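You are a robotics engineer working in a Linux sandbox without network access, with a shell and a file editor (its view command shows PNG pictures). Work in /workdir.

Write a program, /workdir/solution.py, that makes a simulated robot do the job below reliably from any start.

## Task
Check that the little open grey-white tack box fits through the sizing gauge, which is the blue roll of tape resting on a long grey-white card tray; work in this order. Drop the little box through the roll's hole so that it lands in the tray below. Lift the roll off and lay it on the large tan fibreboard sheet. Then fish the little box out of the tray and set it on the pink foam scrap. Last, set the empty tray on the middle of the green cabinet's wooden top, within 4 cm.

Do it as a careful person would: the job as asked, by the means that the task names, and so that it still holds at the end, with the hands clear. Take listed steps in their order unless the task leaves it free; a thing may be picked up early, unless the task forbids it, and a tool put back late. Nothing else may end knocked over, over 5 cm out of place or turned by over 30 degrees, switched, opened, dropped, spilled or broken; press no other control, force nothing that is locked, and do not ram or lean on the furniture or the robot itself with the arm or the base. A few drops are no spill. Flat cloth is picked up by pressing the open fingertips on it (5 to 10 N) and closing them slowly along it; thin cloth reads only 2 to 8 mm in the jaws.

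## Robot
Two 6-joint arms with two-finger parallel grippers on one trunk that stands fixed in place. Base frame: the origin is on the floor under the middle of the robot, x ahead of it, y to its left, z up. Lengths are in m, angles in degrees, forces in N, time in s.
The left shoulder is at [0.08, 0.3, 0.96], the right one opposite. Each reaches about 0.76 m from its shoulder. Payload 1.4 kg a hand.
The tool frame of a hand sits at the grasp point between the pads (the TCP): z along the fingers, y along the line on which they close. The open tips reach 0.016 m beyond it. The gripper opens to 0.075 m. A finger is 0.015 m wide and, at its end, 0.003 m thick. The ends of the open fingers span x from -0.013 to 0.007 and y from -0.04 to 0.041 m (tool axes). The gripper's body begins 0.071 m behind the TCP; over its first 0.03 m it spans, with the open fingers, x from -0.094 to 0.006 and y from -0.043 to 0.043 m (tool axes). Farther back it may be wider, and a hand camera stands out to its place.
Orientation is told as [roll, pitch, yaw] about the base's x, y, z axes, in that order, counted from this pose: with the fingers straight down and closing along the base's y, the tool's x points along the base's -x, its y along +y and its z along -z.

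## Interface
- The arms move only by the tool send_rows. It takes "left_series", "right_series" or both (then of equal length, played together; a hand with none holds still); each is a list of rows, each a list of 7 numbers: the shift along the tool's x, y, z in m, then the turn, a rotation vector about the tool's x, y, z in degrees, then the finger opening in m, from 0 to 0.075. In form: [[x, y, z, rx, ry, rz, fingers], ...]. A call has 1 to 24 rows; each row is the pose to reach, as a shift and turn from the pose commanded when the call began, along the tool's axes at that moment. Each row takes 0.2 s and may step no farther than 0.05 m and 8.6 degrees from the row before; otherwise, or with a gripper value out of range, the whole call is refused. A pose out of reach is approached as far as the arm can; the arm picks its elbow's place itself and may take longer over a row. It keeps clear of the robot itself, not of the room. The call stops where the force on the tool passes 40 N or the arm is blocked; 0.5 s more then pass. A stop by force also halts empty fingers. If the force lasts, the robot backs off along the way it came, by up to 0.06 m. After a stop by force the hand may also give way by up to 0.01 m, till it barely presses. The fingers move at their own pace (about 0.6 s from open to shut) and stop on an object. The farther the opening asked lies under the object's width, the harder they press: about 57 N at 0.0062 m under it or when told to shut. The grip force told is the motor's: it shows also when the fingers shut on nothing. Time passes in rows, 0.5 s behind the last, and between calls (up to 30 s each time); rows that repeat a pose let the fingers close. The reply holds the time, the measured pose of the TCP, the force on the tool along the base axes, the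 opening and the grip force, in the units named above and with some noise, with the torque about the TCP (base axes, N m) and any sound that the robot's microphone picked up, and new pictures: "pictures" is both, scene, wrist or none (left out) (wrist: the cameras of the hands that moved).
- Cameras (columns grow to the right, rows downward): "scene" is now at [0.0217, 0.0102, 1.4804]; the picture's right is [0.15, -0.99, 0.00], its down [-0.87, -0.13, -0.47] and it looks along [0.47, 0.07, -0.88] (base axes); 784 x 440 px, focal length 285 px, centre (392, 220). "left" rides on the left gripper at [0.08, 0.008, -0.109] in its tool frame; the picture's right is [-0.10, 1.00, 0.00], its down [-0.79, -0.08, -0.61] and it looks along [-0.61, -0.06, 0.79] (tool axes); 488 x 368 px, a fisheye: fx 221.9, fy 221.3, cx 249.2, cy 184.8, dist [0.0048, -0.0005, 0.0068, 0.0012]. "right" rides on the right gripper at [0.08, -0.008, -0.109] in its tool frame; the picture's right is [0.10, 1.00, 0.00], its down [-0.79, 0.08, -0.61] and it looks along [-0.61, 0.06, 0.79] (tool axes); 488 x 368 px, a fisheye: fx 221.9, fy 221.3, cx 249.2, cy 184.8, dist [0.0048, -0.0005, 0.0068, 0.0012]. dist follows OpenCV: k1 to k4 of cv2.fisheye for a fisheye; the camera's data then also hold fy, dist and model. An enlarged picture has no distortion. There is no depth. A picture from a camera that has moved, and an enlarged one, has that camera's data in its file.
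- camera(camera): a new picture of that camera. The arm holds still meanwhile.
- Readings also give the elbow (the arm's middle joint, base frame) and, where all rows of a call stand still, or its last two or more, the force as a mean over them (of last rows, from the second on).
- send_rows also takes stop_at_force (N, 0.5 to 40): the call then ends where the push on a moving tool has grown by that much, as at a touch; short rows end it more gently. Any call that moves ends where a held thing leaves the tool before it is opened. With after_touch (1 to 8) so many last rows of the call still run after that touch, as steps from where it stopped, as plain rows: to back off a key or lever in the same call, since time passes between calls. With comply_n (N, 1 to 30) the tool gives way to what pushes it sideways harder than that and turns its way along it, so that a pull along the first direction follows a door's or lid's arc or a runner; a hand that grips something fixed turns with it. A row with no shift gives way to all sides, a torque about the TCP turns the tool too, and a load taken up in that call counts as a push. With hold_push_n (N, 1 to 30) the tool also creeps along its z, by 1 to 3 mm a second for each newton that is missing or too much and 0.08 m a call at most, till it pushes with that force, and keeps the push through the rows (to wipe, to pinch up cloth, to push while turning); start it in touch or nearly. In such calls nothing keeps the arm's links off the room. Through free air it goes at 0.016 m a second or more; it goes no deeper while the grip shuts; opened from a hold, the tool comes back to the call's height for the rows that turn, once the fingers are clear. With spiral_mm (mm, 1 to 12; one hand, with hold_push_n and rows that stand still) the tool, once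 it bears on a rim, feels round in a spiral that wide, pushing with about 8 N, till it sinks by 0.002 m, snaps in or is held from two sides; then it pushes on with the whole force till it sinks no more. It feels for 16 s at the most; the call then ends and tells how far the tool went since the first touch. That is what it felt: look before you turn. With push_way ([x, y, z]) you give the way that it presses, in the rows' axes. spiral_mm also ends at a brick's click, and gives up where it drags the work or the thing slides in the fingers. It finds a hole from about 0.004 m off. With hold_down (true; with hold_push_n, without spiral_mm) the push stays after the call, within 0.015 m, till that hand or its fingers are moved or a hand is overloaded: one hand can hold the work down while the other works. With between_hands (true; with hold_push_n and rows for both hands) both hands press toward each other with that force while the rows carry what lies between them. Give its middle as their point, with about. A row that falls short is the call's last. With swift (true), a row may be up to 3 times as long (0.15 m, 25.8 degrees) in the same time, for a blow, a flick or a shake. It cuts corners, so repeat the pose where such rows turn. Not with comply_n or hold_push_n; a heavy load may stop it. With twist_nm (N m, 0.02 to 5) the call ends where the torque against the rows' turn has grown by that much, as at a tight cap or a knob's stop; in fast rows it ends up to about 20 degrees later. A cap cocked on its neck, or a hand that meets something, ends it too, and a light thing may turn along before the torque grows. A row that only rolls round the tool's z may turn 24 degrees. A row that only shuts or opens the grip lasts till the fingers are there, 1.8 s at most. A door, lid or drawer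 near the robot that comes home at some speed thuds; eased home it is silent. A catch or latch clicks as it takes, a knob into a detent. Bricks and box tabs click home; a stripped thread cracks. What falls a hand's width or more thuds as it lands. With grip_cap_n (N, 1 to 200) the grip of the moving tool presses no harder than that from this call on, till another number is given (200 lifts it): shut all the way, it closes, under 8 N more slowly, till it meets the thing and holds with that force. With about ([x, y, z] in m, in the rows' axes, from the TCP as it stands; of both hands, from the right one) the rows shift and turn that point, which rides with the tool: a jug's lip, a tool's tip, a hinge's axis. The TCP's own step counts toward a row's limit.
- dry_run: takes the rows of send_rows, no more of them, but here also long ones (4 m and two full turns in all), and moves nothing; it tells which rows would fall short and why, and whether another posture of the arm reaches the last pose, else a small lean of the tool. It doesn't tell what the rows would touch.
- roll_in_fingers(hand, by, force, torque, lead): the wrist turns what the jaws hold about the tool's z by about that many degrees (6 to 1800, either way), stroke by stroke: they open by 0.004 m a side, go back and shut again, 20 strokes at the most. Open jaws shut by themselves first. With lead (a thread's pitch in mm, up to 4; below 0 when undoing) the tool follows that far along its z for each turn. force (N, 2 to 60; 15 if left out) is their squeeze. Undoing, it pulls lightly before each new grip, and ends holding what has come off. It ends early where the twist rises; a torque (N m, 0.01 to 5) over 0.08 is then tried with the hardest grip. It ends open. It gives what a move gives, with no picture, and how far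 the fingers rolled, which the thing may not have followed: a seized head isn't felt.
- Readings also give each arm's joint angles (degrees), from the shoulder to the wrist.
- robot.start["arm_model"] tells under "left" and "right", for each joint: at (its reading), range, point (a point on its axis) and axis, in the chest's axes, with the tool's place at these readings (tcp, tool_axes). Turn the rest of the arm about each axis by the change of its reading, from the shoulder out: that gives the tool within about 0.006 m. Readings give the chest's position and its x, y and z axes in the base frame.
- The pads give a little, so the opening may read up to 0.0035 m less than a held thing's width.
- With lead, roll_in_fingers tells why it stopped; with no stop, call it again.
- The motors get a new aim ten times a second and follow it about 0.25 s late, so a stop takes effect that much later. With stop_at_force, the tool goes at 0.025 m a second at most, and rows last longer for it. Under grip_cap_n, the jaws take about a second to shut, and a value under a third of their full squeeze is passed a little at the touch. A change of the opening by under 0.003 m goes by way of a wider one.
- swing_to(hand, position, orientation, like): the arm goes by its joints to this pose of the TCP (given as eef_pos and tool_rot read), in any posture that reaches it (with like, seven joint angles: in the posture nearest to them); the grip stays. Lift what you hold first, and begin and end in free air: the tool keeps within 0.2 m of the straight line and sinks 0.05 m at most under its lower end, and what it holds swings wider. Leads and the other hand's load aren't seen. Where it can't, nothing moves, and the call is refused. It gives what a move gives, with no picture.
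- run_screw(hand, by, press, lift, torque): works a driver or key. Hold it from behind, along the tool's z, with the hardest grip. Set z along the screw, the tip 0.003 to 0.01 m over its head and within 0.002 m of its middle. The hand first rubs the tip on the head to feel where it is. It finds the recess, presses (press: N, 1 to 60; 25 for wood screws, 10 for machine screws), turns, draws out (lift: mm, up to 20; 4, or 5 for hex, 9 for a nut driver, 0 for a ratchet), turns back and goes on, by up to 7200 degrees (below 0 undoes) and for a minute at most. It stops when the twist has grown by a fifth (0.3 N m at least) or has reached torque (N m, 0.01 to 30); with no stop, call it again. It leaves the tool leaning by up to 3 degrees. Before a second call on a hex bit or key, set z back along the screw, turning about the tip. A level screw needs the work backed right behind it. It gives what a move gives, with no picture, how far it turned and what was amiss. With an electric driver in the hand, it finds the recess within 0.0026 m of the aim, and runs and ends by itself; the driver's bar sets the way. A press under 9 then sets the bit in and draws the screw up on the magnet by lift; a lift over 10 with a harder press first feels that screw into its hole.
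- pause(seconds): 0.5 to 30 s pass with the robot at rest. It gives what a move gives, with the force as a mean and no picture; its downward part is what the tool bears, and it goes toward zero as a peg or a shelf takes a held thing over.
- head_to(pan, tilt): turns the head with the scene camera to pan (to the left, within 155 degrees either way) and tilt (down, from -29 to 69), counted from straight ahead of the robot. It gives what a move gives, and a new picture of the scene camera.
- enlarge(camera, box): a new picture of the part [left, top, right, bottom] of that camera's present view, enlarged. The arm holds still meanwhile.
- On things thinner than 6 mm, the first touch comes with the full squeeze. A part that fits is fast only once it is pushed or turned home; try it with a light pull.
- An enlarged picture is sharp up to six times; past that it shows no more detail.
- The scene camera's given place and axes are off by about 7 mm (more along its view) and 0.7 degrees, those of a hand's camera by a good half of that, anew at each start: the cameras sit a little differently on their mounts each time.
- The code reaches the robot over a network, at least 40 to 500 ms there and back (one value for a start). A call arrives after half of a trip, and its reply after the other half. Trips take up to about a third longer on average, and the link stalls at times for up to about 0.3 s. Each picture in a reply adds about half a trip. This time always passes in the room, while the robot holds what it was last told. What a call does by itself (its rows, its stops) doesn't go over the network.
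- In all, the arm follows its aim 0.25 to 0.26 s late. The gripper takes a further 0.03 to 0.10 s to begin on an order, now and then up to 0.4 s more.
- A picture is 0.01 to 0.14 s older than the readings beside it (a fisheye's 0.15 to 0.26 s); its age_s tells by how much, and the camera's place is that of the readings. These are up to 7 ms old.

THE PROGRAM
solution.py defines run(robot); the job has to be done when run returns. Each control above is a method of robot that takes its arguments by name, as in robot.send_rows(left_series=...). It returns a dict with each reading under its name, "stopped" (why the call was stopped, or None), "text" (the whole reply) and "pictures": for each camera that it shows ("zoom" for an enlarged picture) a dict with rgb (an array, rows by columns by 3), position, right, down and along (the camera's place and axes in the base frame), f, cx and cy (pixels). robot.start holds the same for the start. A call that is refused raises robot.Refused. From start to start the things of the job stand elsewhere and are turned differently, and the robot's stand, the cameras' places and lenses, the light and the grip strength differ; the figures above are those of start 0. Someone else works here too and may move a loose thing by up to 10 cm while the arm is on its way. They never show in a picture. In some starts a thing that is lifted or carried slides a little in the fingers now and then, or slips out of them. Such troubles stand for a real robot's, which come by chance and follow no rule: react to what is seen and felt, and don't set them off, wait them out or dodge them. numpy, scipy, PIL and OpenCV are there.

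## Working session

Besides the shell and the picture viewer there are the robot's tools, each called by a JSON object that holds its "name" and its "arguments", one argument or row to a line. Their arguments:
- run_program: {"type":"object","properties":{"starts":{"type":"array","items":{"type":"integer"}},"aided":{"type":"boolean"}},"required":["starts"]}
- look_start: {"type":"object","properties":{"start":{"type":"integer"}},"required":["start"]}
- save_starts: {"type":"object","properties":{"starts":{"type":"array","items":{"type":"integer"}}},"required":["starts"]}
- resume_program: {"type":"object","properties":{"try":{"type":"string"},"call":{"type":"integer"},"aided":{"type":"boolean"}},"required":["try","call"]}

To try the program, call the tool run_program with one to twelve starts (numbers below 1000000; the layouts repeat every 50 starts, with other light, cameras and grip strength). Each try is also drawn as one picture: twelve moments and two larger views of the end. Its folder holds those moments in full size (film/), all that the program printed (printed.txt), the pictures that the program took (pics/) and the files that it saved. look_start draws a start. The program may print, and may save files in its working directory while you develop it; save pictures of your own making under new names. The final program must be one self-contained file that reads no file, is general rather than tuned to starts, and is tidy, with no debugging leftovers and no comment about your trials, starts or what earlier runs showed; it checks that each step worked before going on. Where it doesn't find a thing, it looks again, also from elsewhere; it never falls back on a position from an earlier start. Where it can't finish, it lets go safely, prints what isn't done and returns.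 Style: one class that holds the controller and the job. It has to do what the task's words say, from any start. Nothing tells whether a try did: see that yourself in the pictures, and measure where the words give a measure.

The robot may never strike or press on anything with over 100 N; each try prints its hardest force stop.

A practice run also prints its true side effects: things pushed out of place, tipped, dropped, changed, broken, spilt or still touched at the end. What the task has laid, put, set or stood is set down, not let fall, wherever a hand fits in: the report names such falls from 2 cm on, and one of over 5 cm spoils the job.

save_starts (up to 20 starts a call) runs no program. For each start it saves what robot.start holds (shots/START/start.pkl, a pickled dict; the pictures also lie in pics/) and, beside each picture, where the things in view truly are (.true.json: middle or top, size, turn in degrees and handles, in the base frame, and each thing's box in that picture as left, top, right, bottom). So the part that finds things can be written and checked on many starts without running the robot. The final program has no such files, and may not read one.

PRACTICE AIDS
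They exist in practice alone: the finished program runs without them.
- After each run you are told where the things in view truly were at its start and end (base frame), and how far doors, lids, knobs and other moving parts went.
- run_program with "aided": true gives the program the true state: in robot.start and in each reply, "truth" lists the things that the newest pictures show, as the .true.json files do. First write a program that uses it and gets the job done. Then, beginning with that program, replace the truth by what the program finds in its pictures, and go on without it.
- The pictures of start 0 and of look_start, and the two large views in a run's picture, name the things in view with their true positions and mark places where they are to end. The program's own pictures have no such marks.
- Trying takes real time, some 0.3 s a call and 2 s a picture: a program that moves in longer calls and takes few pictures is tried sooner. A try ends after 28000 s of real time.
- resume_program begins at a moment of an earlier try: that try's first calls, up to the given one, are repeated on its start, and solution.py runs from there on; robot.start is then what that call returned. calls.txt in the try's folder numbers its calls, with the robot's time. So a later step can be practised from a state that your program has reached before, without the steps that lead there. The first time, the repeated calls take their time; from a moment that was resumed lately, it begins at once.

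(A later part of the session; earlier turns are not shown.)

```bash
cd /workdir; wc -l dev/main.py dev/tail.py; cat dev/main.py | sed -n 1,520p
```

```text
 1227 dev/main.py
   72 dev/tail.py
 1299 total
"""Gauge the tack box through the tape roll, then put roll, box and tray in their places.

The head camera surveys the cabinet top before and after every step.  Close to a
thing, the hand camera fits that thing's edge model, which tells where the hand
truly is.  Grasp and set-down are planned together, for reach and clearance.
Lengths are in metres, angles in degrees, poses are 4 x 4 matrices in the base frame.
"""
import itertools

import cv2
import numpy as np
from scipy.spatial.transform import Rotation

# The things.  A solid's frame lies in its middle, with z toward its opening.
TOP_Z = 0.87
FLAT = 0.002
SIZE = {"box": np.array([0.050, 0.036, 0.016]), "tray": np.array([0.135, 0.075, 0.030]),
        "roll": np.array([0.112, 0.112, 0.025]), "top": np.array([0.601, 0.580, 0.041])}
WALL = {"box": 0.0015, "tray": 0.0026, "roll": 0.0165}
TAPER = {"box": 0.001, "tray": 0.0068, "top": 0.0}
FLARE = {"box": 0.0, "tray": 11.0}
ROUNDING = {"box": 0.002, "tray": 0.004, "top": 0.0}
TRAY_FLOOR = 0.004
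CORE_RADIUS = 0.0425
UNREST = {"box": (0.012, 8.0), "tray": (0.003, 0.7), "roll": (0.02, 4.0)}
SOLIDS = ("roll", "tray", "box")
FLATS = ("sheet", "foam")
CORNERS = np.array(list(itertools.product((-0.5, 0.5), repeat=3)))

# The robot.  Hand measures are in the tool frame.
SIDE = {"left": 1.0, "right": -1.0}
DOWN = np.diag([-1.0, 1.0, -1.0])
UP = np.array([0.0, 0.0, 1.0])
TIP = np.array([0.0, 0.0, 0.016])
CAMERA = np.array([0.088, 0.0, -0.119])
CAMERA_RADIUS = 0.017
OPEN = 0.075
TILTS = np.arange(-30.0, 53.0, 4.0)

# The plan view of the room on which colours and flat things are mapped.
CELL = 0.002
MAP_ORIGIN = np.array([0.1, -0.7])
MAP_SHAPE = (700, 575)

# How brightness, warmth and pinkness (rows) rise and fall (columns) outward across an edge.
EDGES = {"rim": [[0, 1], [2, 0], [2, 0]], "cavity": [[1, 0], [0, 0], [0, 0]],
         "foot": [[0.7, 0.7], [2, 0], [2, 0]], "tape": [[0, 0], [0.3, 0], [0, 0]],
         "core": [[0, 0], [0, 0.3], [0, 0]], "foam": [[0, 0], [0, 0], [0, 4]],
         "sheet": [[0, 0], [0, 1.5], [0, 0]], "top": [[0, 0.5], [0, 2], [0, 0]],
         "finger": [[0.5, 0], [0, 0], [0, 0]]}
EDGE_KIND = {name: index for index, name in enumerate(EDGES)}
EDGE_GAIN = np.array(list(EDGES.values()), np.float32)


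def pose(position, rotation=np.eye(3)):
    """Pose matrix, or a stack of them."""
    position = np.asarray(position, float)
    result = np.zeros(np.broadcast_shapes(position.shape[:-1], rotation.shape[:-2]) + (4, 4))
    result[..., :3, :3], result[..., :3, 3], result[..., 3, 3] = rotation, position, 1.0
    return result


def turn(axis, degrees):
    """Rotation matrix about one base axis, or a stack of them."""
    vector = np.multiply.outer(degrees, np.eye(3)["xyz".index(axis)])
    return Rotation.from_rotvec(vector, degrees=True).as_matrix()


def twist(rotation):
    return Rotation.from_matrix(rotation).as_rotvec(degrees=True)


def unit(vectors):
    return vectors / (np.linalg.norm(vectors, axis=-1, keepdims=True) + 1e-12)


def carry_points(frame, points):
    return points @ np.swapaxes(frame[..., :3, :3], -1, -2) + frame[..., None, :3, 3]


def local_points(frame, points):
    return (points - frame[..., None, :3, 3]) @ frame[..., :3, :3]


def shifted(frame, offset):
    return pose(frame[..., :3, 3] + offset, frame[..., :3, :3])


def levelled(rotation):
    """The nearest rotation that rests on a face."""
    axis = np.abs(rotation[2]).argmax()
    return Rotation.align_vectors([UP], [rotation[:, axis] * np.sign(rotation[2, axis])])[0].as_matrix() @ rotation


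def lean(rotation):
    return np.degrees(np.arccos(min(1.0, np.abs(rotation[2]).max())))


def project(picture, points):
    """Pixels of base-frame points."""
    d = (points - picture["position"]) @ np.array([picture["right"], picture["down"], picture["along"]]).T
    if picture.get("model") == "fisheye":
        radius = np.hypot(d[..., 0], d[..., 1]) + 1e-12
        angle = np.arctan2(radius, d[..., 2])
        gain = angle * np.polyval([*picture["dist"][::-1], 1.0], angle ** 2) / radius
    else:
        gain = 1.0 / np.maximum(d[..., 2], 1e-3)
    return np.stack([picture["cx"] + picture["f"] * gain * d[..., 0],
                     picture["cy"] + picture.get("fy", picture["f"]) * gain * d[..., 1]], -1)


def rays(picture, pixels):
    """Lines of sight through pixels of a picture without distortion."""
    flat = (pixels - [picture["cx"], picture["cy"]]) / picture["f"]
    return flat @ np.array([picture["right"], picture["down"]]) + picture["along"]


def moved_camera(picture, motion):
    axes = {key: motion[:3, :3] @ picture[key] for key in ("right", "down", "along")}
    return {**picture, **axes, "position": motion[:3, :3] @ picture["position"] + motion[:3, 3]}


def sample(image, pixels):
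    pixels = pixels.astype(np.float32)
    return cv2.remap(image, pixels[..., 0], pixels[..., 1], cv2.INTER_LINEAR, borderMode=cv2.BORDER_REPLICATE)


def in_picture(picture, pixels):
    return ((pixels >= 0) & (pixels <= np.array(picture["rgb"].shape[1::-1]) - 1)).all(-1)


def colours(rgb, blur):
    """Brightness, warmth and pinkness as logarithms, so that light and colour cast only add offsets."""
    red, green, blue = np.moveaxis(np.log(cv2.GaussianBlur(rgb.astype(np.float32), (0, 0), blur) + 12), 2, 0)
    return np.dstack([(red + green + blue) / 3, red - blue, (red + blue) / 2 - green])


def edge_response(slope, gain):
    return (np.maximum(slope, 0) * gain[..., 0] + np.maximum(-slope, 0) * gain[..., 1]).sum(-1)


def cells(points):
    return (points[..., :2] - MAP_ORIGIN) / CELL


def line(start, end, spacing):
    count = max(2, int(np.linalg.norm(end - start) / spacing))
    return np.linspace(start, end, count + 2)[1:-1]


def circle(count):
    angle = np.linspace(0, 2 * np.pi, count, endpoint=False)
    return np.c_[np.cos(angle), np.sin(angle), np.zeros(count)]


class Gauger:
    """The controller of both arms and the job."""

    def __init__(self, robot):
        self.robot = robot
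        self.reading = robot.start
        self.aim = {hand: self.read_pose(hand) for hand in SIDE}
        self.trim = {hand: np.zeros(3) for hand in SIDE}
        self.bias = {hand: (np.zeros(3), np.eye(3)) for hand in SIDE}
        self.gap = {hand: OPEN for hand in SIDE}
        self.lens = {hand: moved_camera(robot.start["pictures"][hand], np.linalg.inv(self.aim[hand]))
                     for hand in SIDE}
        self.mount = {}
        self.parked = set()
        self.head = None
        self.head_fix = np.eye(4)
        self.things = {}
        self.outline = {}
        self.held = None
        self.box_dropped = False
        self.shell = {name: self.shell_points(name) for name in SOLIDS}
        columns, rows = np.meshgrid(np.arange(MAP_SHAPE[1]), np.arange(MAP_SHAPE[0]))
        self.floor_plan = np.dstack([MAP_ORIGIN[0] + CELL * columns, MAP_ORIGIN[1] + CELL * rows,
                                     np.full(MAP_SHAPE, TOP_Z + FLAT)])

    # ------------------------------------------------------------------ shapes

    @staticmethod
    def shell_points(name):
        """Points along a solid's edges, for clearance tests."""
        half = SIZE[name] / 2
        if name == "roll":
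            return np.vstack([circle(72) * radius + UP * half[2] * side
                              for radius in (half[0], half[0] - WALL[name]) for side in (-1, 1)])
        inner = half - [WALL[name], WALL[name], 0]
        points = [CORNERS * 2 * half]
        for a, b in itertools.combinations(CORNERS * 2, 2):
            if (a != b).sum() == 1:
                points.append(line(a * half, b * half, 0.004))
                if a[2] == b[2] == 1:
                    points.append(line(a * inner, b * inner, 0.004))
        return np.vstack(points)

    @staticmethod
    def solid_distance(name, points, hollow=True):
        """Roughly how far points in a solid's frame lie outside its material."""
        beyond = np.abs(points) - SIZE[name] / 2
        if name == "roll":
            sideways = np.hypot(points[..., 0], points[..., 1]) - SIZE[name][0] / 2
            cavity = -sideways - WALL[name]
        else:
            sideways = beyond[..., :2].max(-1)
            cavity = np.minimum(-sideways, points[..., 2] + SIZE[name][2] / 2) - WALL[name]
        outside = np.maximum(sideways, beyond[..., 2])
        return np.maximum(outside, cavity) if hollow else outside

    @staticmethod
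    def hand_distance(points, gap):
        """Roughly how far points in the tool frame lie outside the wedge fingers and the gripper's body."""
        x, aside, back = points[..., 0], np.abs(points[..., 1]) - gap / 2, TIP[2] - points[..., 2]
        finger = np.maximum.reduce([-back, back - 0.09, x - 0.007, (-x - 0.007 - 0.85 * back) * 0.76,
                                    -aside, (aside - 0.003 - 0.28 * back) * 0.96])
        body = np.maximum.reduce([x - 0.007, -0.094 - x, np.abs(points[..., 1]) - 0.07, 0.08 - back])
        return np.minimum(finger, body)

    def edges(self, name, eye):
        """The edges of a model that show from an eye in its frame: points, tangents, outward ways, kinds."""
        if name in FLATS:
            points = self.outline[name]
            tangents = unit(np.roll(points, -1, 0) - np.roll(points, 1, 0))
            return points, tangents, np.cross(tangents, UP), np.full(len(points), EDGE_KIND[name])
        if name == "roll":
            radius, _, height = SIZE[name] / 2
            out = circle(72)
            top = UP * height * np.sign(eye[2])
            tape = out * radius + np.where((out @ eye > radius)[:, None], -top, top)
            out = np.vstack([out, out])
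            kinds = np.repeat([EDGE_KIND["tape"], EDGE_KIND["core"]], 72)
            return np.vstack([tape, out[:72] * CORE_RADIUS + top]), np.cross(UP, out), out, kinds
        pieces = self.finger_edges(name) if name in SIDE else self.block_edges(name, eye)
        rows = [(point, unit(end - start), out, EDGE_KIND[kind])
                for start, end, out, kind, spacing in pieces for point in line(start, end, spacing)]
        return tuple(np.array(column) for column in zip(*rows))

    @staticmethod
    def block_edges(name, eye):
        half = SIZE[name] / 2
        spacing = half[0] / 9
        foot = half - [TAPER[name], TAPER[name], 0]
        facing = lambda axis, sign: eye[axis] * sign > half[axis]
        for a, b in itertools.combinations(CORNERS * 2, 2):
            if (a != b).sum() != 1:
                continue
            out = (a + b) / 2
            first, second = np.flatnonzero(out)
            start, end = (corner * (half if corner[2] > 0 else foot) for corner in (a, b))
            if not out[2]:
                aside = unit(np.cross(UP, eye - start))
                start, end = (p + ROUNDING[name] * (aside * np.sign(aside @ out) - out) for p in (start, end))
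            if facing(first, out[first]) != facing(second, out[second]) and (out[2] or abs(unit(eye)[2]) < 0.8):
                kind = "top" if name == "top" else "rim" if out[2] > 0 and facing(2, 1) else "foot"
                yield start, end, out, kind, spacing
            if name != "top" and out[2] > 0 and facing(2, 1):
                inner = half - [WALL[name], WALL[name], 0]
                yield a * inner, b * inner, out * [1, 1, 0], "cavity", spacing

    def finger_edges(self, hand):
        """The outline of both fingertips as the hand's own camera sees it, about the point between them."""
        back = [(0.0062, 0.0034, -0.0015), (0.0062, 0.0060, -0.0140), (0.0062, 0.0082, -0.0260)]
        pad = [(0.0030, -0.0001, 0.0), (-0.0070, 0.0, -0.0005), (-0.0220, 0.0002, -0.0180)]
        for side in (-1, 1):
            place = lambda p: np.array([p[0], side * (p[1] + self.reading[hand + "_finger_gap"] / 2), p[2]])
            for chain, way in ((back, side), (pad, -side)):
                for a, b in zip(chain, chain[1:]):
                    yield place(a), place(b), np.array([0.0, way, 0.0]), "finger", 0.0012
            yield place((0.0065, 0.0005, 0.0)), place((0.0065, 0.0028, 0.0)), UP, "finger", 0.0004

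    def radius(self, name):
        if name in FLATS:
            return np.linalg.norm(self.outline[name], axis=1).max()
        return 0.045 if name in SIDE else np.linalg.norm(SIZE[name]) / 2 * (0.75 if name == "roll" else 1.0)

    def height(self, name):
        """The level of a solid's highest point."""
        return carry_points(self.things[name], self.shell[name])[:, 2].max()

    def depth_map(self, name):
        """How far each cell of the plan view lies inside a flat thing or the top; below zero outside it."""
        outline = self.outline[name] if name in FLATS else CORNERS[[1, 3, 7, 5]] * SIZE[name]
        mask = np.zeros(MAP_SHAPE, np.uint8)
        cv2.fillPoly(mask, [np.round(cells(carry_points(self.things[name], outline))).astype(np.int32)], 1)
        inside, outside = (cv2.distanceTransform(m, cv2.DIST_L2, 5) for m in (mask, 1 - mask))
        return (inside - outside) * CELL

    @staticmethod
    def on_map(plan, points):
        index = np.clip(np.round(cells(points)).astype(int), 0, np.array(MAP_SHAPE[::-1]) - 1)
        return plan[index[..., 1], index[..., 0]]

    # ------------------------------------------------------------ model fitting

    def visible(self, name, points, picture):
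        """Which points of a thing are hidden neither by another solid nor by the hand that looks."""
        steps = np.arange(0.004, 0.12, 0.002)[:, None]
        sight = (points[:, None] + unit(picture["position"] - points)[:, None] * steps).reshape(-1, 3)
        hidden = np.zeros(len(sight), bool)
        if name not in SIDE:
            for other in SOLIDS:
                if other != name and other in self.things:
                    hidden |= self.solid_distance(other, local_points(self.things[other], sight)) < 0.001
            if "tool" in picture:
                hidden |= self.hand_distance(local_points(picture["tool"], sight), picture["gap"]) < 0.001
        return ~hidden.reshape(len(points), -1).any(1) & in_picture(picture, project(picture, points))

    def seen_edges(self, name, frame, picture, view):
        """A model's visible edge points, with their pixels and outward normals in a view, and their share."""
        points, tangents, outward, kinds = self.edges(name, local_points(frame, picture["position"][None])[0])
        keep = self.visible(name, carry_points(frame, points), picture)
        pixels, ahead, outside = (project(view, carry_points(frame, points[keep] + 1e-4 * way))
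                                  for way in (0.0, tangents[keep], outward[keep]))
        normals = unit(ahead - pixels)[:, ::-1] * [-1, 1]
        normals *= np.sign((normals * (outside - pixels)).sum(1))[:, None]
        return points[keep], pixels, normals, kinds[keep], keep.mean()

    @staticmethod
    def facing_view(picture, centre, half_width, scale):
        """The picture redrawn as a camera would see it that looks straight at a point; scale in pixels a metre."""
        distance = np.linalg.norm(centre - picture["position"])
        along = unit(centre - picture["position"])
        right = unit(np.cross(picture["down"], along))
        view = {"position": picture["position"], "right": right, "down": np.cross(along, right), "along": along}
        native = np.linalg.norm(project(picture, centre + 1e-3 * right) - project(picture, centre)) * 1e3
        scale = min(scale, 1.2 * native)
        middle = int(half_width * scale) + 12
        view.update(f=scale * distance, cx=middle, cy=middle)
        grid = np.dstack(np.meshgrid(np.arange(2 * middle + 1), np.arange(2 * middle + 1)))
        source = colours(picture["rgb"], max(0.8, 0.6 * native / scale))
        view["colours"] = sample(source, project(picture, picture["position"] + rays(view, grid)))
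        return view

    def search(self, name, picture, guesses, reach):
        """The likeliest few poses among neighbouring guesses, each slid over the picture by up to reach."""
        centre, radius = guesses[0][:3, 3], self.radius(name)
        distance = np.linalg.norm(centre - picture["position"])
        view = self.facing_view(picture, centre, 1.4 * radius + reach, 40 / radius)
        down, across = np.gradient(view["colours"], axis=(0, 1))
        span = int(reach * view["f"] / distance) + 1
        maps, found = {}, []
        for guess in guesses:
            _, pixels, normals, kinds, _ = self.seen_edges(name, guess, picture, view)
            ways = np.round(np.arctan2(normals[:, 1], normals[:, 0]) * 8 / np.pi).astype(int) % 16
            total = np.zeros((2 * span + 1, 2 * span + 1), np.float32)
            for (u, v), key in zip(np.clip(np.round(pixels).astype(int), 0, len(down) - 1), zip(kinds, ways)):
                if key not in maps:
                    angle = key[1] * np.pi / 8
                    response = edge_response(across * np.cos(angle) + down * np.sin(angle), EDGE_GAIN[key[0]])
                    strength = np.minimum(response / 0.08, 1).astype(np.float32)
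                    maps[key] = np.pad(0.7 * cv2.dilate(strength, np.ones((3, 3))) + 0.3 * strength, span)
                total += maps[key][v:v + 2 * span + 1, u:u + 2 * span + 1]
            v, u = np.unravel_index(total.argmax(), total.shape)
            slide = ((u - span) * view["right"] + (v - span) * view["down"]) / view["f"]
            found.append((total.max() / (len(pixels) + 10),
                          shifted(guess, slide * np.linalg.norm(guess[:3, 3] - view["position"]))))
        return [frame for _, frame in sorted(found, key=lambda pair: -pair[0])[:4]]

    @staticmethod
    def snap(view, pixels, normals, kinds, span):
        """The best edge within span pixels along each normal, and how clear it is."""
        steps = np.arange(-span - 1, span + 2)
        profile = sample(view["colours"], pixels[:, None] + steps[:, None] * normals[:, None])
        response = edge_response((profile[:, 2:] - profile[:, :-2]) / 2, EDGE_GAIN[kinds][:, None])
        steps = steps[1:-1]
        best = np.clip((response * np.exp(-0.5 * (steps / span) ** 2)).argmax(1), 1, len(steps) - 2)
        before, peak, after = (response[np.arange(len(best)), best + k] for k in (-1, 0, 1))
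        offset = steps[best] + np.clip(0.5 * (after - before) / np.maximum(2 * peak - before - after, 1e-6), -1, 1)
        return pixels + offset[:, None] * normals, np.clip((peak - 0.008) / 0.02, 0, 1)

    def refine(self, name, picture, frame, prior, spread, axes=np.eye(3)):
        """Draw a pose onto the picture's edges, held to a prior by a spread along and about some axes.

        Gives the pose and the share of its edges that were found.
        """
        radius = self.radius(name)
        view = self.facing_view(picture, frame[:3, 3], 1.5 * radius, max(600, 110 / radius))
        nudge = lambda f, d: pose(f[:3, 3] + d[:3], Rotation.from_rotvec(d[3:], degrees=True).as_matrix() @ f[:3, :3])
        axes = np.kron(np.eye(2), axes)
        stiffness = axes / np.square(spread) @ axes.T
        probe = np.array([1e-5] * 3 + [1e-2] * 3)
        for span in (10, 8, 6, 4, 3, 3):
            points, pixels, normals, kinds, share = self.seen_edges(name, frame, picture, view)
            if share < 0.15:
                return frame, 0.0
            targets, clarity = self.snap(view, pixels, normals, kinds, span)
            miss = lambda f: ((project(view, carry_points(f, points)) - targets) * normals).sum(1)
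            for _ in range(2):
                error = miss(frame)
                slope = np.stack([miss(nudge(frame, step)) - error for step in np.diag(probe)], 1) / probe
                weight = clarity / (1 + (4 * error / span) ** 2) / 4
                offset = np.r_[frame[:3, 3] - prior[:3, 3], twist(frame[:3, :3] @ prior[:3, :3].T)]
                frame = nudge(frame, -np.linalg.solve(slope.T @ (slope * weight[:, None]) + stiffness,
                                                      slope.T @ (weight * error) + stiffness @ offset))
        return frame, (clarity * (np.abs(miss(frame)) < 1.5)).sum() / (len(points) + 5)

    def fit(self, name, picture, guess, reach, spread, yaws=(0,), depths=(0,)):
        """Find a model near a guess.  spread: how far its height (m) and its lean (degrees) may be off."""
        sight = unit(guess[:3, 3] - picture["position"])
        guesses = [pose(guess[:3, 3] + sight * depth, turn("z", yaw) @ guess[:3, :3])
                   for depth in depths for yaw in ((0,) if name == "roll" else yaws)]
        spread = [0.05, 0.05, spread[0], spread[1], spread[1], 0.01 if name == "roll" else 30]
        fits = [self.refine(name, picture, start, pose([*start[:2, 3], guess[2, 3]], start[:3, :3]), spread)
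                for start in self.search(name, picture, guesses, reach)]
        return max(fits, key=lambda pair: pair[1])

    # ------------------------------------------------------------------ pictures

    def picture(self, camera, centre=None, radius=0.0):
        """A new picture with its camera in the true place, enlarged about a point if one is given."""
        if camera == "scene":
            whole, fix = self.head, self.head_fix
        else:
            read, true = self.read_pose(camera), self.hand_pose(camera)
            whole = moved_camera(self.lens[camera], read)
            fix = true @ pose(self.mount.get(camera, np.zeros(3))) @ np.linalg.inv(read)
        frame = np.array(whole["rgb"].shape[1::-1])
        low, high = np.zeros(2), frame
        if centre is not None:
            axes = np.array([whole["right"], whole["down"], whole["along"]])
            pixels = project(moved_camera(whole, fix), centre + radius * np.vstack([axes, -axes]))
            low, high = np.clip(pixels.min(0), 0, frame - 20), np.clip(pixels.max(0), 20, frame)
        if (high - low).min() < 20 or (high - low).max() > 0.55 * frame[0] and camera != "scene" or centre is None:
            result = self.robot.camera(camera=camera)["pictures"][camera]
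        else:
            box = [int(value) for value in (*low, *high)]
            result = self.robot.enlarge(camera=camera, box=box)["pictures"]["zoom"]
        result = moved_camera(result, fix)
        if camera != "scene":
            result.update(tool=true, gap=self.reading[camera + "_finger_gap"])
        return result

    def colour_masks(self, picture):
        """Plan-view masks of the things' colours, judged against the wood in the same picture."""
        pixels = project(picture, self.floor_plan)
        plan = sample(colours(picture["rgb"], 0.8), pixels)
        shown = in_picture(picture, pixels)
        if "top" in self.things:
            depth = self.depth_map("top")
            bare, region = shown & (depth > 0), shown & (depth > -0.04)
        else:
            tape = self.blobs(shown & (plan[..., 1] < np.median(plan[..., 1][shown]) - 0.45), 0.003)
            if not tape:
                return {}
            bare, region = shown & (np.linalg.norm(self.floor_plan - tape[0][1], axis=2) < 0.16), shown
        if not bare.any():
            return {}
        bare &= plan[..., 0] > np.percentile(plan[..., 0][bare], 90) - 0.6
        bright, warm, pink = np.moveaxis(plan - np.median(plan[bare], axis=0), 2, 0)
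        foam = (pink > 0.085) & (warm > -0.3) & (bright > -0.6)
        grey = (warm < -0.13) & (warm > -0.5) & (pink > -0.02) & ~foam & (bright > -0.7)
        masks = {"roll": warm < -0.55, "sheet": (warm > 0.17) & (bright > -0.9), "foam": foam,
                 "top": (warm > -0.11) & (bright > -0.55) & (pink > -0.04), "tray": grey, "box": grey}
        return {name: mask & region for name, mask in masks.items()}

    def blobs(self, mask, least_area):
        """The mask's patches with their middles, the largest first."""
        mask = cv2.morphologyEx(mask.astype(np.uint8), cv2.MORPH_OPEN, np.ones((3, 3), np.uint8))
        count, labels, stats, middles = cv2.connectedComponentsWithStats(mask)
        order = sorted(range(1, count), key=lambda i: -stats[i, cv2.CC_STAT_AREA])
        return [(labels == i, np.array([*(MAP_ORIGIN + CELL * middles[i]), TOP_Z + FLAT]))
                for i in order if stats[i, cv2.CC_STAT_AREA] * CELL ** 2 >= least_area]

    @staticmethod
    def at_level(point, eye, level):
        """A point moved along its line of sight to a height."""
        return eye + (point - eye) * (level - eye[2]) / (point[2] - eye[2])

    def covered(self, picture, names, margin):
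        """The cells of the plan view that these solids hide."""
        mask = np.zeros(MAP_SHAPE, np.uint8)
        for name in names:
            if name in self.things:
                points = carry_points(self.things[name], self.shell[name])
                shadow = [self.at_level(point, picture["position"], TOP_Z) for point in points[::3]]
                cv2.fillConvexPoly(mask, cv2.convexHull(np.round(cells(np.array(shadow))).astype(np.int32)), 1)
        return cv2.dilate(mask, np.ones((2 * int(margin / CELL) + 1,) * 2, np.uint8)) > 0

    # -------------------------------------------------------------------- survey

    def turn_head(self, pan, tilt):
        """Aim the head, find the cabinet top, and correct the camera's place so that the top lies level."""
        self.head = self.robot.head_to(pan=pan, tilt=tilt)["pictures"]["scene"]
        masks = self.colour_masks(self.head)
        patches = self.blobs(masks["top"] | masks["sheet"], 0.1) if masks else []
        if not patches:
            return False
        middle, _, angle = cv2.minAreaRect(np.argwhere(patches[0][0])[:, ::-1].astype(np.float32))
        guess = pose([*(MAP_ORIGIN + CELL * np.array(middle)), TOP_Z - SIZE["top"][2] / 2], turn("z", angle))
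        top, quality = self.fit("top", self.head, guess, 0.04, (0.008, 0.5), yaws=(-3, 0, 3, 87, 90, 93))
        if quality < 0.4:
            return False
        eye, level = self.head["position"], levelled(top[:3, :3])
        fix = level @ top[:3, :3].T
        middle = eye + fix @ (top[:3, 3] - eye)
        shift = self.head["along"] * (guess[2, 3] - middle[2]) / self.head["along"][2]
        self.things["top"] = pose(middle + shift, level)
        self.head_fix = pose(eye - fix @ eye + shift, fix)
        return True

    def survey(self, needed):
        """Park the hands and find everything with the head camera, trying other views for what is needed."""
        for hand in SIDE:
            self.park(hand)
        for attempt, (pan, tilt) in enumerate([(0, 52), (-15, 58), (15, 58), (0, 45)]):
            if attempt or "top" not in self.things:
                if not self.turn_head(pan, tilt):
                    continue
                if attempt > 1:
                    for hand in SIDE:
                        self.park(hand, aside=True)
            overview = self.picture("scene", self.things["top"][:3, 3], 0.37)
            masks = self.colour_masks(overview)
            for name in SOLIDS:
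                self.things.pop(name, None)
            close_ups = []
            for name in SOLIDS:
                self.find_solid(name, overview, masks[name], close_ups)
```

```bash
cd /workdir; cat dev/main.py | sed -n 520,960p
```

```text
                self.find_solid(name, overview, masks[name], close_ups)
            for name in FLATS:
                self.find_flat(name, overview, masks[name])
            if all(name in self.things for name in needed):
                return True
        return False

    def find_solid(self, name, overview, mask, close_ups):
        """Check the places where a solid may be in enlarged pictures, and keep the pose that fits."""
        eye, half = overview["position"], SIZE[name][2] / 2
        mask = mask & ~self.covered(overview, SOLIDS, 0.004) & (self.depth_map("top") > -0.012)
        patches = self.blobs(mask, 0.0004 if name == "box" else 0.0025)
        if name == "box":
            brightness = sample(colours(overview["rgb"], 0.8), project(overview, self.floor_plan))[..., 0]
            patches.sort(key=lambda patch: -np.percentile(brightness[patch[0]], 80))
        places = [self.at_level(middle, eye, TOP_Z + half + 0.015 * (name == "roll")) for _, middle in patches[:3]]
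        if name == "tray" and "roll" in self.things and self.height("roll") > TOP_Z + 0.04:
            places.insert(0, np.array([*self.things["roll"][:2, 3], TOP_Z + half]))
        if name == "box" and "tray" in self.things:
            inside = carry_points(self.things["tray"], np.array([[x, 0, -0.004] for x in (0, -0.035, 0.035)]))
            places = [*inside, *places] if self.box_dropped else [*places, *inside]
        rests = [np.eye(3)]
        if name == "box":
            rests += [turn("x", 180), turn("x", 90), turn("y", 90)]
        best, best_quality = None, 0.45
        for rest, place in itertools.product(rests, places):
            upright = rest[2, 2] > 0.5
            close_up = next((picture for centre, picture in close_ups
                             if np.linalg.norm((centre - place)[:2]) + self.radius(name) < 0.085), None)
            if close_up is None:
                close_up = self.picture("scene", place, 0.085)
                close_ups.append((place, close_up))
            yaws = np.arange(0, 180 if abs(rest[2, 2]) > 0.5 else 360, 10 if name == "box" else 6)
            frame, quality = self.fit(name, close_up, pose(place, rest), 0.03, UNREST[name], yaws)
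            quality -= 0.0 if upright else 0.25
            if quality > best_quality and self.supported(name, frame):
                best, best_quality = self.resting(name, frame, eye), quality
            if best_quality > 0.66:
                break
        if best is not None:
            self.things[name] = best

    def supported(self, name, frame):
        """Whether a fitted pose lies over the top, at a height where the thing can rest."""
        bottom = carry_points(frame, self.shell[name])[:, 2].min() - TOP_Z
        return self.on_map(self.depth_map("top"), frame[:3, 3]) > -0.01 and -0.025 < bottom < 0.075

    def resting(self, name, frame, eye):
        """A fitted pose put down, along its line of sight, on what lies under it."""
        rotation = levelled(frame[:3, :3]) if lean(frame[:3, :3]) < 8 else frame[:3, :3]
        drop = -(self.shell[name] @ rotation[2]).min()
        levels = [TOP_Z + FLAT * any(self.on_map(self.depth_map(flat), frame[:3, 3]) > 0
                                     for flat in FLATS if flat in self.things)]
        if name == "roll":
            levels.append(TOP_Z + SIZE["tray"][2])
        if name == "box":
            for other in ("tray", "roll"):
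                if other in self.things:
                    over = local_points(self.things[other], frame[None, :3, 3]) * [1, 1, 0]
                    if self.solid_distance(other, over, hollow=False)[0] < 0:
                        levels.append(self.height(other))
                        levels[0] += TRAY_FLOOR * (other == "tray")
        level = min(levels, key=lambda z: abs(z + drop - frame[2, 3]))
        if lean(rotation) > 1 and frame[2, 3] - drop > levels[0] + 0.01:
            return frame
        return pose(self.at_level(frame[:3, 3], eye, level + drop), rotation)

    def find_flat(self, name, overview, mask):
        """Trace a flat thing; where less of it shows than before, lay its known outline over what does."""
        hidden = self.covered(overview, SOLIDS, 0.004)
        patches = self.blobs(mask & ~hidden & (self.depth_map("top") > (-0.04 if name == "sheet" else -0.01)), 0.0003)
        self.things.pop(name, None)
        if not patches:
            return
        patch = np.any([part for part, middle in patches if np.linalg.norm(middle - patches[0][1]) < 0.17], axis=0)
        known = self.outline.get(name)
        if known is not None and patch.sum() * CELL ** 2 < 0.93 * cv2.contourArea(known[:, :2].astype(np.float32)):
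            self.things[name] = self.overlay(name, patch, hidden)
        else:
            self.trace(name, overview, patch)

    def overlay(self, name, patch, hidden):
        """The pose at which a flat thing's outline covers most of a patch and least of what else shows."""
        half = int(self.radius(name) / CELL) + 1
        corner = np.round(np.argwhere(patch).mean(0)).astype(int)
        score = np.pad(np.where(patch, 1, hidden - 1.0).astype(np.float32), 2 * half)
        score = score[corner[0]:corner[0] + 4 * half + 1, corner[1]:corner[1] + 4 * half + 1]
        fits = []
        for rotation in turn("z", np.arange(0.0, 360.0, 3.0)):
            shape = np.zeros((2 * half + 1,) * 2, np.float32)
            cv2.fillPoly(shape, [np.round((self.outline[name] @ rotation.T)[:, :2] / CELL + half).astype(np.int32)], 1)
            _, best, _, place = cv2.minMaxLoc(cv2.matchTemplate(score, shape, cv2.TM_CCORR))
            middle = MAP_ORIGIN + CELL * (corner[::-1] + place - half)
            fits.append((best, pose([*middle, TOP_Z + FLAT], rotation)))
        return max(fits, key=lambda pair: pair[0])[1]

    def trace(self, name, overview, patch):
        """Take a flat thing's outline from its patch, sharpened on the picture's edges."""
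        contours = cv2.findContours(patch.astype(np.uint8), cv2.RETR_EXTERNAL, cv2.CHAIN_APPROX_NONE)[0]
        contour = contours[0] if len(contours) == 1 else cv2.convexHull(np.vstack(contours))
        ring = MAP_ORIGIN + CELL * contour[::-1 if cv2.contourArea(contour, True) < 0 else 1, 0]
        ring = np.vstack([ring, ring[:1]])
        along = np.r_[0, np.cumsum(np.linalg.norm(np.diff(ring, axis=0), axis=1))]
        marks = np.linspace(0, along[-1], 80, endpoint=False)
        points = np.c_[np.interp(marks, along, ring[:, 0]), np.interp(marks, along, ring[:, 1]),
                       np.full(len(marks), TOP_Z + FLAT)]
        outward = np.cross(unit(np.roll(points, -1, 0) - np.roll(points, 1, 0)), UP)
        pixels = project(overview, points)
        normals = unit(project(overview, points + 1e-4 * outward) - pixels)
        pixels, _ = self.snap({"colours": colours(overview["rgb"], 0.8)}, pixels, normals,
                              np.full(len(marks), EDGE_KIND[name]), 3)
        eye = overview["position"]
        points = np.array([self.at_level(eye + ray, eye, TOP_Z + FLAT) for ray in rays(overview, pixels)])
        moments = cv2.moments(points[:, :2].astype(np.float32))
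        middle = np.array([moments["m10"] / moments["m00"], moments["m01"] / moments["m00"], TOP_Z + FLAT])
        self.things[name], self.outline[name] = pose(middle), points - middle

    # ---------------------------------------------------------- looks from a hand

    def calibrate_camera(self, hand):
        """Find where the hand's camera sits on its mount, from the fingertips in its picture."""
        tips = self.hand_pose(hand) @ pose(TIP)
        picture = self.picture(hand, tips[:3, 3], 0.058)
        start = self.search(hand, picture, [tips], 0.012)[0]
        frame, quality = self.refine(hand, picture, start, tips, [0.005] * 3 + [0.4] * 3)
        if quality > 0.5:
            self.mount[hand] = tips[:3, :3].T @ (tips[:3, 3] - frame[:3, 3])

    def look_at(self, hand, name):
        """Correct where the hand is from a thing seen near its surveyed place.  False if it is not there."""
        known = self.things[name]
        picture = self.picture(hand, known[:3, 3], self.radius(name) + 0.025)
        spread = (0.006, 2.0) if name in FLATS else (0.015, 5.0)
        seen, quality = self.fit(name, picture, known, 0.035, spread, (0, -7, 7), (0, -0.012, 0.012))
        if quality < 0.45:
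            return False
        tool = known @ np.linalg.inv(seen) @ picture["tool"]
        change = np.linalg.norm(tool[:3, 3] - picture["tool"][:3, 3])
        if change > 0.035 or np.linalg.norm(twist(known[:3, :3] @ seen[:3, :3].T)) > 14:
            return False
        self.set_hand_pose(hand, tool)
        return True

    def look_in_hand(self, hand):
        """Measure how the held thing sits in the fingers, where it can only slide along the pads and swing on them."""
        _, name, seat = self.held
        tool = self.hand_pose(hand)
        picture = self.picture(hand, (tool @ seat)[:3, 3], self.radius(name) + 0.015)
        guesses = [tool @ pose(0.6 * TIP, turn("y", swing)) @ pose(-0.6 * TIP) @ seat for swing in (0, -10, 10, -22, 22)]
        spread = [0.004, 0.001, 0.004, 1.5, 8.0, 1.5]
        fits = [self.refine(name, picture, start, guesses[0], spread, tool[:3, :3])
                for start in [guesses[0], *self.search(name, picture, guesses, 0.012)]]
        seen, quality = max(fits, key=lambda pair: pair[1] - 8 * np.linalg.norm((pair[0] - guesses[0])[:3, 3]))
        if quality > 0.45:
            self.held = (hand, name, np.linalg.inv(tool) @ seen)
            self.things[name] = seen

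    def find_again(self, hand, name):
        """Look round with the hand's camera for a goal that is no longer where it was."""
        picture = self.picture(hand)
        known = self.things[name]
        masks = self.colour_masks(picture)
        for _, middle in self.blobs(masks[name], 0.0008)[:2] if masks else []:
            guess = pose(self.at_level(middle, picture["position"], known[2, 3]), known[:3, :3])
            seen, quality = self.fit(name, picture, guess, 0.04, (0.005, 2.0), np.arange(0, 360, 8))
            if quality > 0.5:
                self.things[name] = pose([*seen[:2, 3], known[2, 3]], levelled(seen[:3, :3]))
                if name == "roll":
                    self.things["tray"] = shifted(self.things["tray"], self.things[name][:3, 3] - known[:3, 3])
                return True
        return False

    # -------------------------------------------------------------------- motion

    @staticmethod
    def shoulder(hand):
        return np.array([0.06, 0.3 * SIDE[hand], 0.96])

    def read_pose(self, hand):
        rotation = Rotation.from_euler("xyz", self.reading[hand + "_tool_rot"], degrees=True).as_matrix()
        return pose(self.reading[hand + "_eef_pos"], rotation @ DOWN)

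    def arm_plane(self, hand, tools):
        away = tools[..., :3, 3] - self.shoulder(hand)
        return turn("z", np.degrees(np.arctan2(away[..., 1], away[..., 0])))

    def biased(self, hand, tools, sign=1):
        """What the readings say when the hand truly stands at these poses; with sign -1, the reverse."""
        offset, rotation = self.bias[hand]
        plane = self.arm_plane(hand, tools)
        rotation = plane @ (rotation if sign > 0 else rotation.T) @ np.swapaxes(plane, -1, -2)
        return pose(tools[..., :3, 3] + sign * plane @ offset, rotation @ tools[..., :3, :3])

    def hand_pose(self, hand):
        return self.biased(hand, self.read_pose(hand), -1)

    def set_hand_pose(self, hand, tool):
        read = self.read_pose(hand)
        plane = self.arm_plane(hand, read)
        self.bias[hand] = (plane.T @ (read[:3, 3] - tool[:3, 3]), plane.T @ read[:3, :3] @ tool[:3, :3].T @ plane)
        if self.held:
            self.things[self.held[1]] = tool @ self.held[2]

    def posture(self, hand, tools):
        """Inverse kinematics: the stretch left in the arm, the wrist's pitch, and the least room to any joint limit."""
        tools = self.biased(hand, tools)
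        wrist = pose(tools[..., :3, 3] + tools[..., :3, :3] @ [-0.044, 0, -0.1664])
        plane = np.swapaxes(self.arm_plane(hand, wrist), -1, -2)
        axes = plane @ tools[..., :3, :3]
        out, _, rise = np.moveaxis((plane @ (wrist[..., :3, 3] - self.shoulder(hand))[..., None])[..., 0], -1, 0)
        slope = np.arctan2(axes[..., 2, 2], axes[..., 0, 2])
        out, rise = out - 0.02 - 0.074 * np.cos(slope), rise - 0.074 * np.sin(slope)
        upper, fore, span = 0.264, 0.2522, np.hypot(out, rise)
        bend = np.arccos(np.clip((span ** 2 - upper ** 2 - fore ** 2) / (2 * upper * fore), -1, 1))
        lift = np.arctan2(rise, out) + np.arctan2(fore * np.sin(bend), upper + fore * np.cos(bend))
        pitch = np.degrees(lift - bend - slope) - 13.76
        across = axes[..., 0, :] * np.sin(slope)[..., None] - axes[..., 2, :] * np.cos(slope)[..., None]
        roll = np.degrees(np.arctan2(across[..., 1], across[..., 0]))
        yaw = np.degrees(np.arcsin(np.clip(axes[..., 1, 2], -1, 1)))
        room = np.minimum.reduce([88 - np.abs(pitch), 118 - np.abs(roll), 70 - np.abs(yaw), 160 - np.degrees(bend)])
        return upper + fore - span, pitch, room

    def send(self, hand, aims, **options):
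        """Command a series of poses as read.  False if the arm was stopped or fell short."""
        self.parked.discard(hand)
        for first in range(0, len(aims), 24):
            chunk = aims[first:first + 24]
            steps = np.linalg.inv(self.aim[hand]) @ chunk
            rows = np.c_[steps[:, :3, 3], twist(steps[:, :3, :3]), np.full(len(steps), self.gap[hand])]
            self.reading = self.robot.send_rows(**{hand + "_series": rows.tolist()}, **options)
            self.aim[hand], stopped = chunk[-1], self.reading["stopped"]
            if stopped:
                break
        self.settle(hand)
        if self.held:
            self.things[self.held[1]] = self.hand_pose(self.held[0]) @ self.held[2]
        if stopped or np.linalg.norm((self.read_pose(hand) - self.aim[hand])[:3, 3]) > 0.03:
            self.aim[hand], self.trim[hand] = self.read_pose(hand), np.zeros(3)
            return False
        return True

    def settle(self, hand):
        """Wait till the soft arm has come to rest, so that readings and pictures agree."""
        for _ in range(6):
            before = self.read_pose(hand)
            self.reading = self.robot.pause(seconds=0.5)
            if np.linalg.norm((self.read_pose(hand) - before)[:3, 3]) < 0.002:
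                break

    @staticmethod
    def between(start, end, step):
        """Poses from one to another, at most step and 6 degrees apart, never turning through the wrist's back."""
        angles = [Rotation.from_matrix(p[:3, :3] @ DOWN).as_euler("ZXY", degrees=True) for p in (start, end)]
        count = int(max(np.linalg.norm(end[:3, 3] - start[:3, 3]) / step, np.linalg.norm(angles[1] - angles[0]) / 6)) + 1
        rotations = Rotation.from_euler("ZXY", np.linspace(*angles, count + 1)[1:], degrees=True).as_matrix()
        return pose(np.linspace(start[:3, 3], end[:3, 3], count + 1)[1:], rotations @ DOWN)

    def within_reach(self, hand, tools):
        """The poses, drawn toward the shoulder or tilted outward where the arm could not take them."""
        tools = tools.copy()
        for _ in range(40):
            stretch, pitch, _ = self.posture(hand, tools)
            far, steep = stretch < 0.002, pitch > 86
            if not (far | steep).any():
                break
            plane = self.arm_plane(hand, tools)
            tools[..., :3, 3] -= 0.002 * plane[..., :3, 0] * far[..., None]
            outward = plane @ turn("y", -1.0 * steep) @ np.swapaxes(plane, -1, -2)
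            tools[..., :3, :3] = outward @ tools[..., :3, :3]
        return tools

    def follow(self, hand, tools, step, **options):
        """Move through true poses."""
        stops = [self.aim[hand], *shifted(self.biased(hand, tools), self.trim[hand])]
        return self.send(hand, np.vstack([self.between(a, b, step) for a, b in zip(stops, stops[1:])]), **options)

    def approach(self, hand, tool, tolerance, tries=3, **options):
        """Move straight to a nearby pose, then make up for what the joints' friction holds back."""
        gain, last = np.full(3, 0.8), np.zeros(3)
        for _ in range(tries + 1):
            if not self.follow(hand, tool[None], 0.012, **options):
                return False
            miss = tool[:3, 3] - self.hand_pose(hand)[:3, 3]
            if np.linalg.norm(miss[:2]) < tolerance[0] and abs(miss[2]) < tolerance[1]:
                break
            overshot = miss * last < 0
            gain[overshot] *= (last / (last - miss + 1e-9))[overshot]
            self.trim[hand], last = np.clip(self.trim[hand] + gain * miss, -0.014, 0.014), miss
        return True

    def travel(self, hand, goal):
        """Move to a pose, rising no higher on the way than the things on the top require."""
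        start = self.hand_pose(hand)
        margin = 0.012 if self.held else 0.03
        for rise in np.arange(0, 0.13, 0.015):
            level = max(start[2, 3], goal[2, 3]) + rise
            high = [shifted(frame, UP * (level - frame[2, 3])) for frame in (start, goal)]
            across = self.within_reach(hand, self.between(*high, 0.015))
            seat = self.held[2] if self.held else None
            if self.clearance(across, self.gap[hand], seat, self.held and self.held[1]).min() > margin or rise > 0.11:
                break
        way = [self.within_reach(hand, self.between(start, high[0], 0.02)) if level > start[2, 3] + 0.004 else [],
               self.within_reach(hand, self.between(*high, 0.028 if self.held else 0.04)),
               self.within_reach(hand, self.between(high[1], goal, 0.02)) if level > goal[2, 3] + 0.004 else []]
        self.trim[hand] = np.zeros(3)
        return self.follow(hand, np.array([frame for part in way for frame in part]), 0.048)

    def rise(self, hand, by):
        start = self.hand_pose(hand)
        return self.follow(hand, self.within_reach(hand, self.between(start, shifted(start, UP * by), 0.015)), 0.03)

    def grip(self, hand, gap, **options):
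        self.gap[hand] = gap
        self.send(hand, self.aim[hand][None], **options)
        return self.reading[hand + "_finger_gap"]

    def park(self, hand, aside=False):
        """Take an empty hand out of the head camera's view of the top."""
        if hand in self.parked and not aside:
            return
        goal = pose([0.22 if aside else 0.28, 0.3 * SIDE[hand], 1.0], turn("y", -25) @ DOWN)
        for _ in range(3):
            low = 0.97 - self.hand_pose(hand)[2, 3]
            if (low < 0.01 or self.rise(hand, low)) and self.travel(hand, goal):
                break
        self.parked.add(hand)

    # ------------------------------------------------------------------ planning

    def clearance(self, tools, gap, seat=None, carried=None):
        """For each tool pose, the least room that fingers, body and a carried thing have to the solids."""
        room = np.full(len(tools), 0.05)
        for name in SOLIDS:
            if name in self.things and name != carried:
                points = carry_points(self.things[name], self.shell[name])
                points = points[points[:, 2] > self.things[name][2, 3]]
                room = np.minimum(room, self.hand_distance(local_points(tools, points), gap).min(-1))
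                if seat is not None:
                    inside = local_points(tools @ seat, points)
                    room = np.minimum(room, self.solid_distance(carried, inside, hollow=False).min(-1))
        return np.minimum(room, self.camera_room(tools, carried))

    def camera_room(self, tools, carried=None):
        """The room under the hand's camera and the back of its body."""
        camera = carry_points(tools, CAMERA[None])[:, 0]
        heel = carry_points(tools, np.array([[-0.094, y, -0.064] for y in (-0.07, 0.07)]))
        room = np.minimum(camera[:, 2] - CAMERA_RADIUS, heel[..., 2].min(-1)) - TOP_Z
        for name in SOLIDS:
            if name in self.things and name != carried:
                distance = self.solid_distance(name, local_points(self.things[name], camera), hollow=False)
                room = np.minimum(room, distance - CAMERA_RADIUS - 0.004)
        return room

    def reach_cost(self, hand, tools, lift, carried=None):
        """How poorly the arm suits each pose and a straight lift from it; infinite where it cannot."""
        stretch, _, room = self.posture(hand, tools)
        raised_stretch, _, raised_room = self.posture(hand, shifted(tools, UP * lift))
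        stretch, room = np.minimum(stretch, raised_stretch), np.minimum(room, raised_room)
        camera = self.camera_room(tools, carried)
        other = np.linalg.norm(tools[:, :2, 3] - [0.28, -0.3 * SIDE[hand]], axis=1)
        possible = ((stretch > 0.002) & (room > 3) & (camera > 0.005) & (other > 0.21)
                    & (carry_points(tools, CAMERA[None])[:, 0, 0] > 0.16))
        tilt = np.degrees(np.arctan2(-tools[:, 2, 0], -tools[:, 2, 2]))
        cost = (1.5 * np.maximum(1 - stretch / 0.03, 0) ** 2 + np.maximum(1 - room / 25, 0) ** 2
                + 3 * np.maximum(1 - camera / 0.025, 0) ** 2 + ((tilt - 24) / 35) ** 2)
        return np.where(possible, cost, np.inf)

    @staticmethod
    def room_cost(room):
        return np.where(room > -0.002, 4 * np.maximum(1 - room / 0.007, 0) ** 2, np.inf)

    def holds(self, name):
        """Where a solid can be held: point between the tips at its middle height, closing way, width, openings, cost."""
        frame, size = self.things[name], SIZE[name]
        middle = frame[:3, 3]
        if name == "roll":
            for out in circle(24) @ frame[:3, :3].T:
                for sign in (-1, 1):
                    yield middle + out * (size[0] - WALL[name]) / 2, sign * out, WALL[name], (0.046,), 0.0
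            return
        up = np.abs(frame[2, :3]).argmax()
        for close, run in itertools.permutations({0, 1, 2} - {up}):
            way, along = frame[:3, close], frame[:3, run]
            for sign in (-1, 1):
                if name == "box":
                    openings = [min(OPEN, size[close] + spare) for spare in (0.03, 0.016, 0.011)]
                    for share in (0, -0.15, 0.15, -0.3, 0.3):
                        cost = 0.5 * (size[close] > 0.04) + 8 * share ** 2
                        yield middle + along * share * size[run], sign * way, size[close], openings, cost
                if frame[2, 2] > 0.7:
                    shares = (0, -0.2, 0.2) if name == "box" else (0, -0.15, 0.15, -0.3, 0.3)
                    for side, share in itertools.product((-1, 1), shares):
                        out = (size[close] - WALL[name]) / 2 - 0.6 * TAPER[name]
                        point = middle + way * side * out + along * share * size[run]
                        square = sign * unit(way - frame[:3, 2] * side * np.tan(np.radians(FLARE[name])))
                        if name == "box":
                            yield point, square, WALL[name], (0.016, 0.011), 2.0 + 8 * share ** 2
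                        else:
                            yield point, square, WALL[name], (0.03,), 0.3 * (close == 0) + 4 * share ** 2

    def grasps(self, name):
        """The grasps of a solid that an arm can take, cheapest first: cost, hand, tool pose, opening, width."""
        frame = self.things[name]
        thickness = np.abs(frame[2, :3]) @ SIZE[name] if lean(frame[:3, :3]) < 1 else SIZE[name][2]
        found = []
        for point, way, width, openings, cost in self.holds(name):
            depth = min(0.019, thickness - (0.005 if width == WALL[name] else 0.003))
            depth -= 0.006 * np.abs(np.sin(np.radians(TILTS)))[:, None]
            forward = unit(np.cross(way, UP))
            rotations = np.c_[forward, way, np.cross(forward, way)] @ turn("y", -TILTS) @ DOWN
            tips = point + UP * (thickness / 2 - depth) + forward * 0.55 * depth * np.tan(np.radians(TILTS))[:, None]
            tools = pose(tips - rotations @ TIP, rotations)
            lift = self.free_level(name) - tips[0, 2]
            costs = {hand: cost + self.reach_cost(hand, tools, lift) for hand in SIDE}
            if not np.isfinite(list(costs.values())).any():
                continue
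            rooms = np.array([self.room_cost(self.clearance(tools, opening)) + 0.15 * k
                              for k, opening in enumerate(openings)])
            for hand, total in costs.items():
                total = total + rooms.min(0)
                found += [(total[i], hand, tools[i], openings[rooms[:, i].argmin()], width)
                          for i in np.flatnonzero(np.isfinite(total))]
        return sorted(found, key=lambda grasp: grasp[0])

    def free_level(self, name):
        """The height above which fingers are clear of a thing and of whatever it lies in."""
        if name == "box" and "tray" in self.things and self.box_in_tray():
            return self.height("tray")
        return self.height(name)

    def spots(self, name, goal):
        """Where a thing's bottom may come for a goal, what each spot costs, and the cost of covering each cell."""
        top = self.depth_map("top")
        cover = 20.0 * (top < 0)
        for flat in FLATS:
            if flat in self.things:
                inside = self.depth_map(flat) > 0
                cover += 5.0 * ~inside if flat == goal else 8.0 * inside
        if goal == "roll":
            depths = np.array([0.022, 0.018, 0.014, 0.010])
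            points = np.array([[*self.things["roll"][:2, 3], self.height("roll") - depth] for depth in depths])
```

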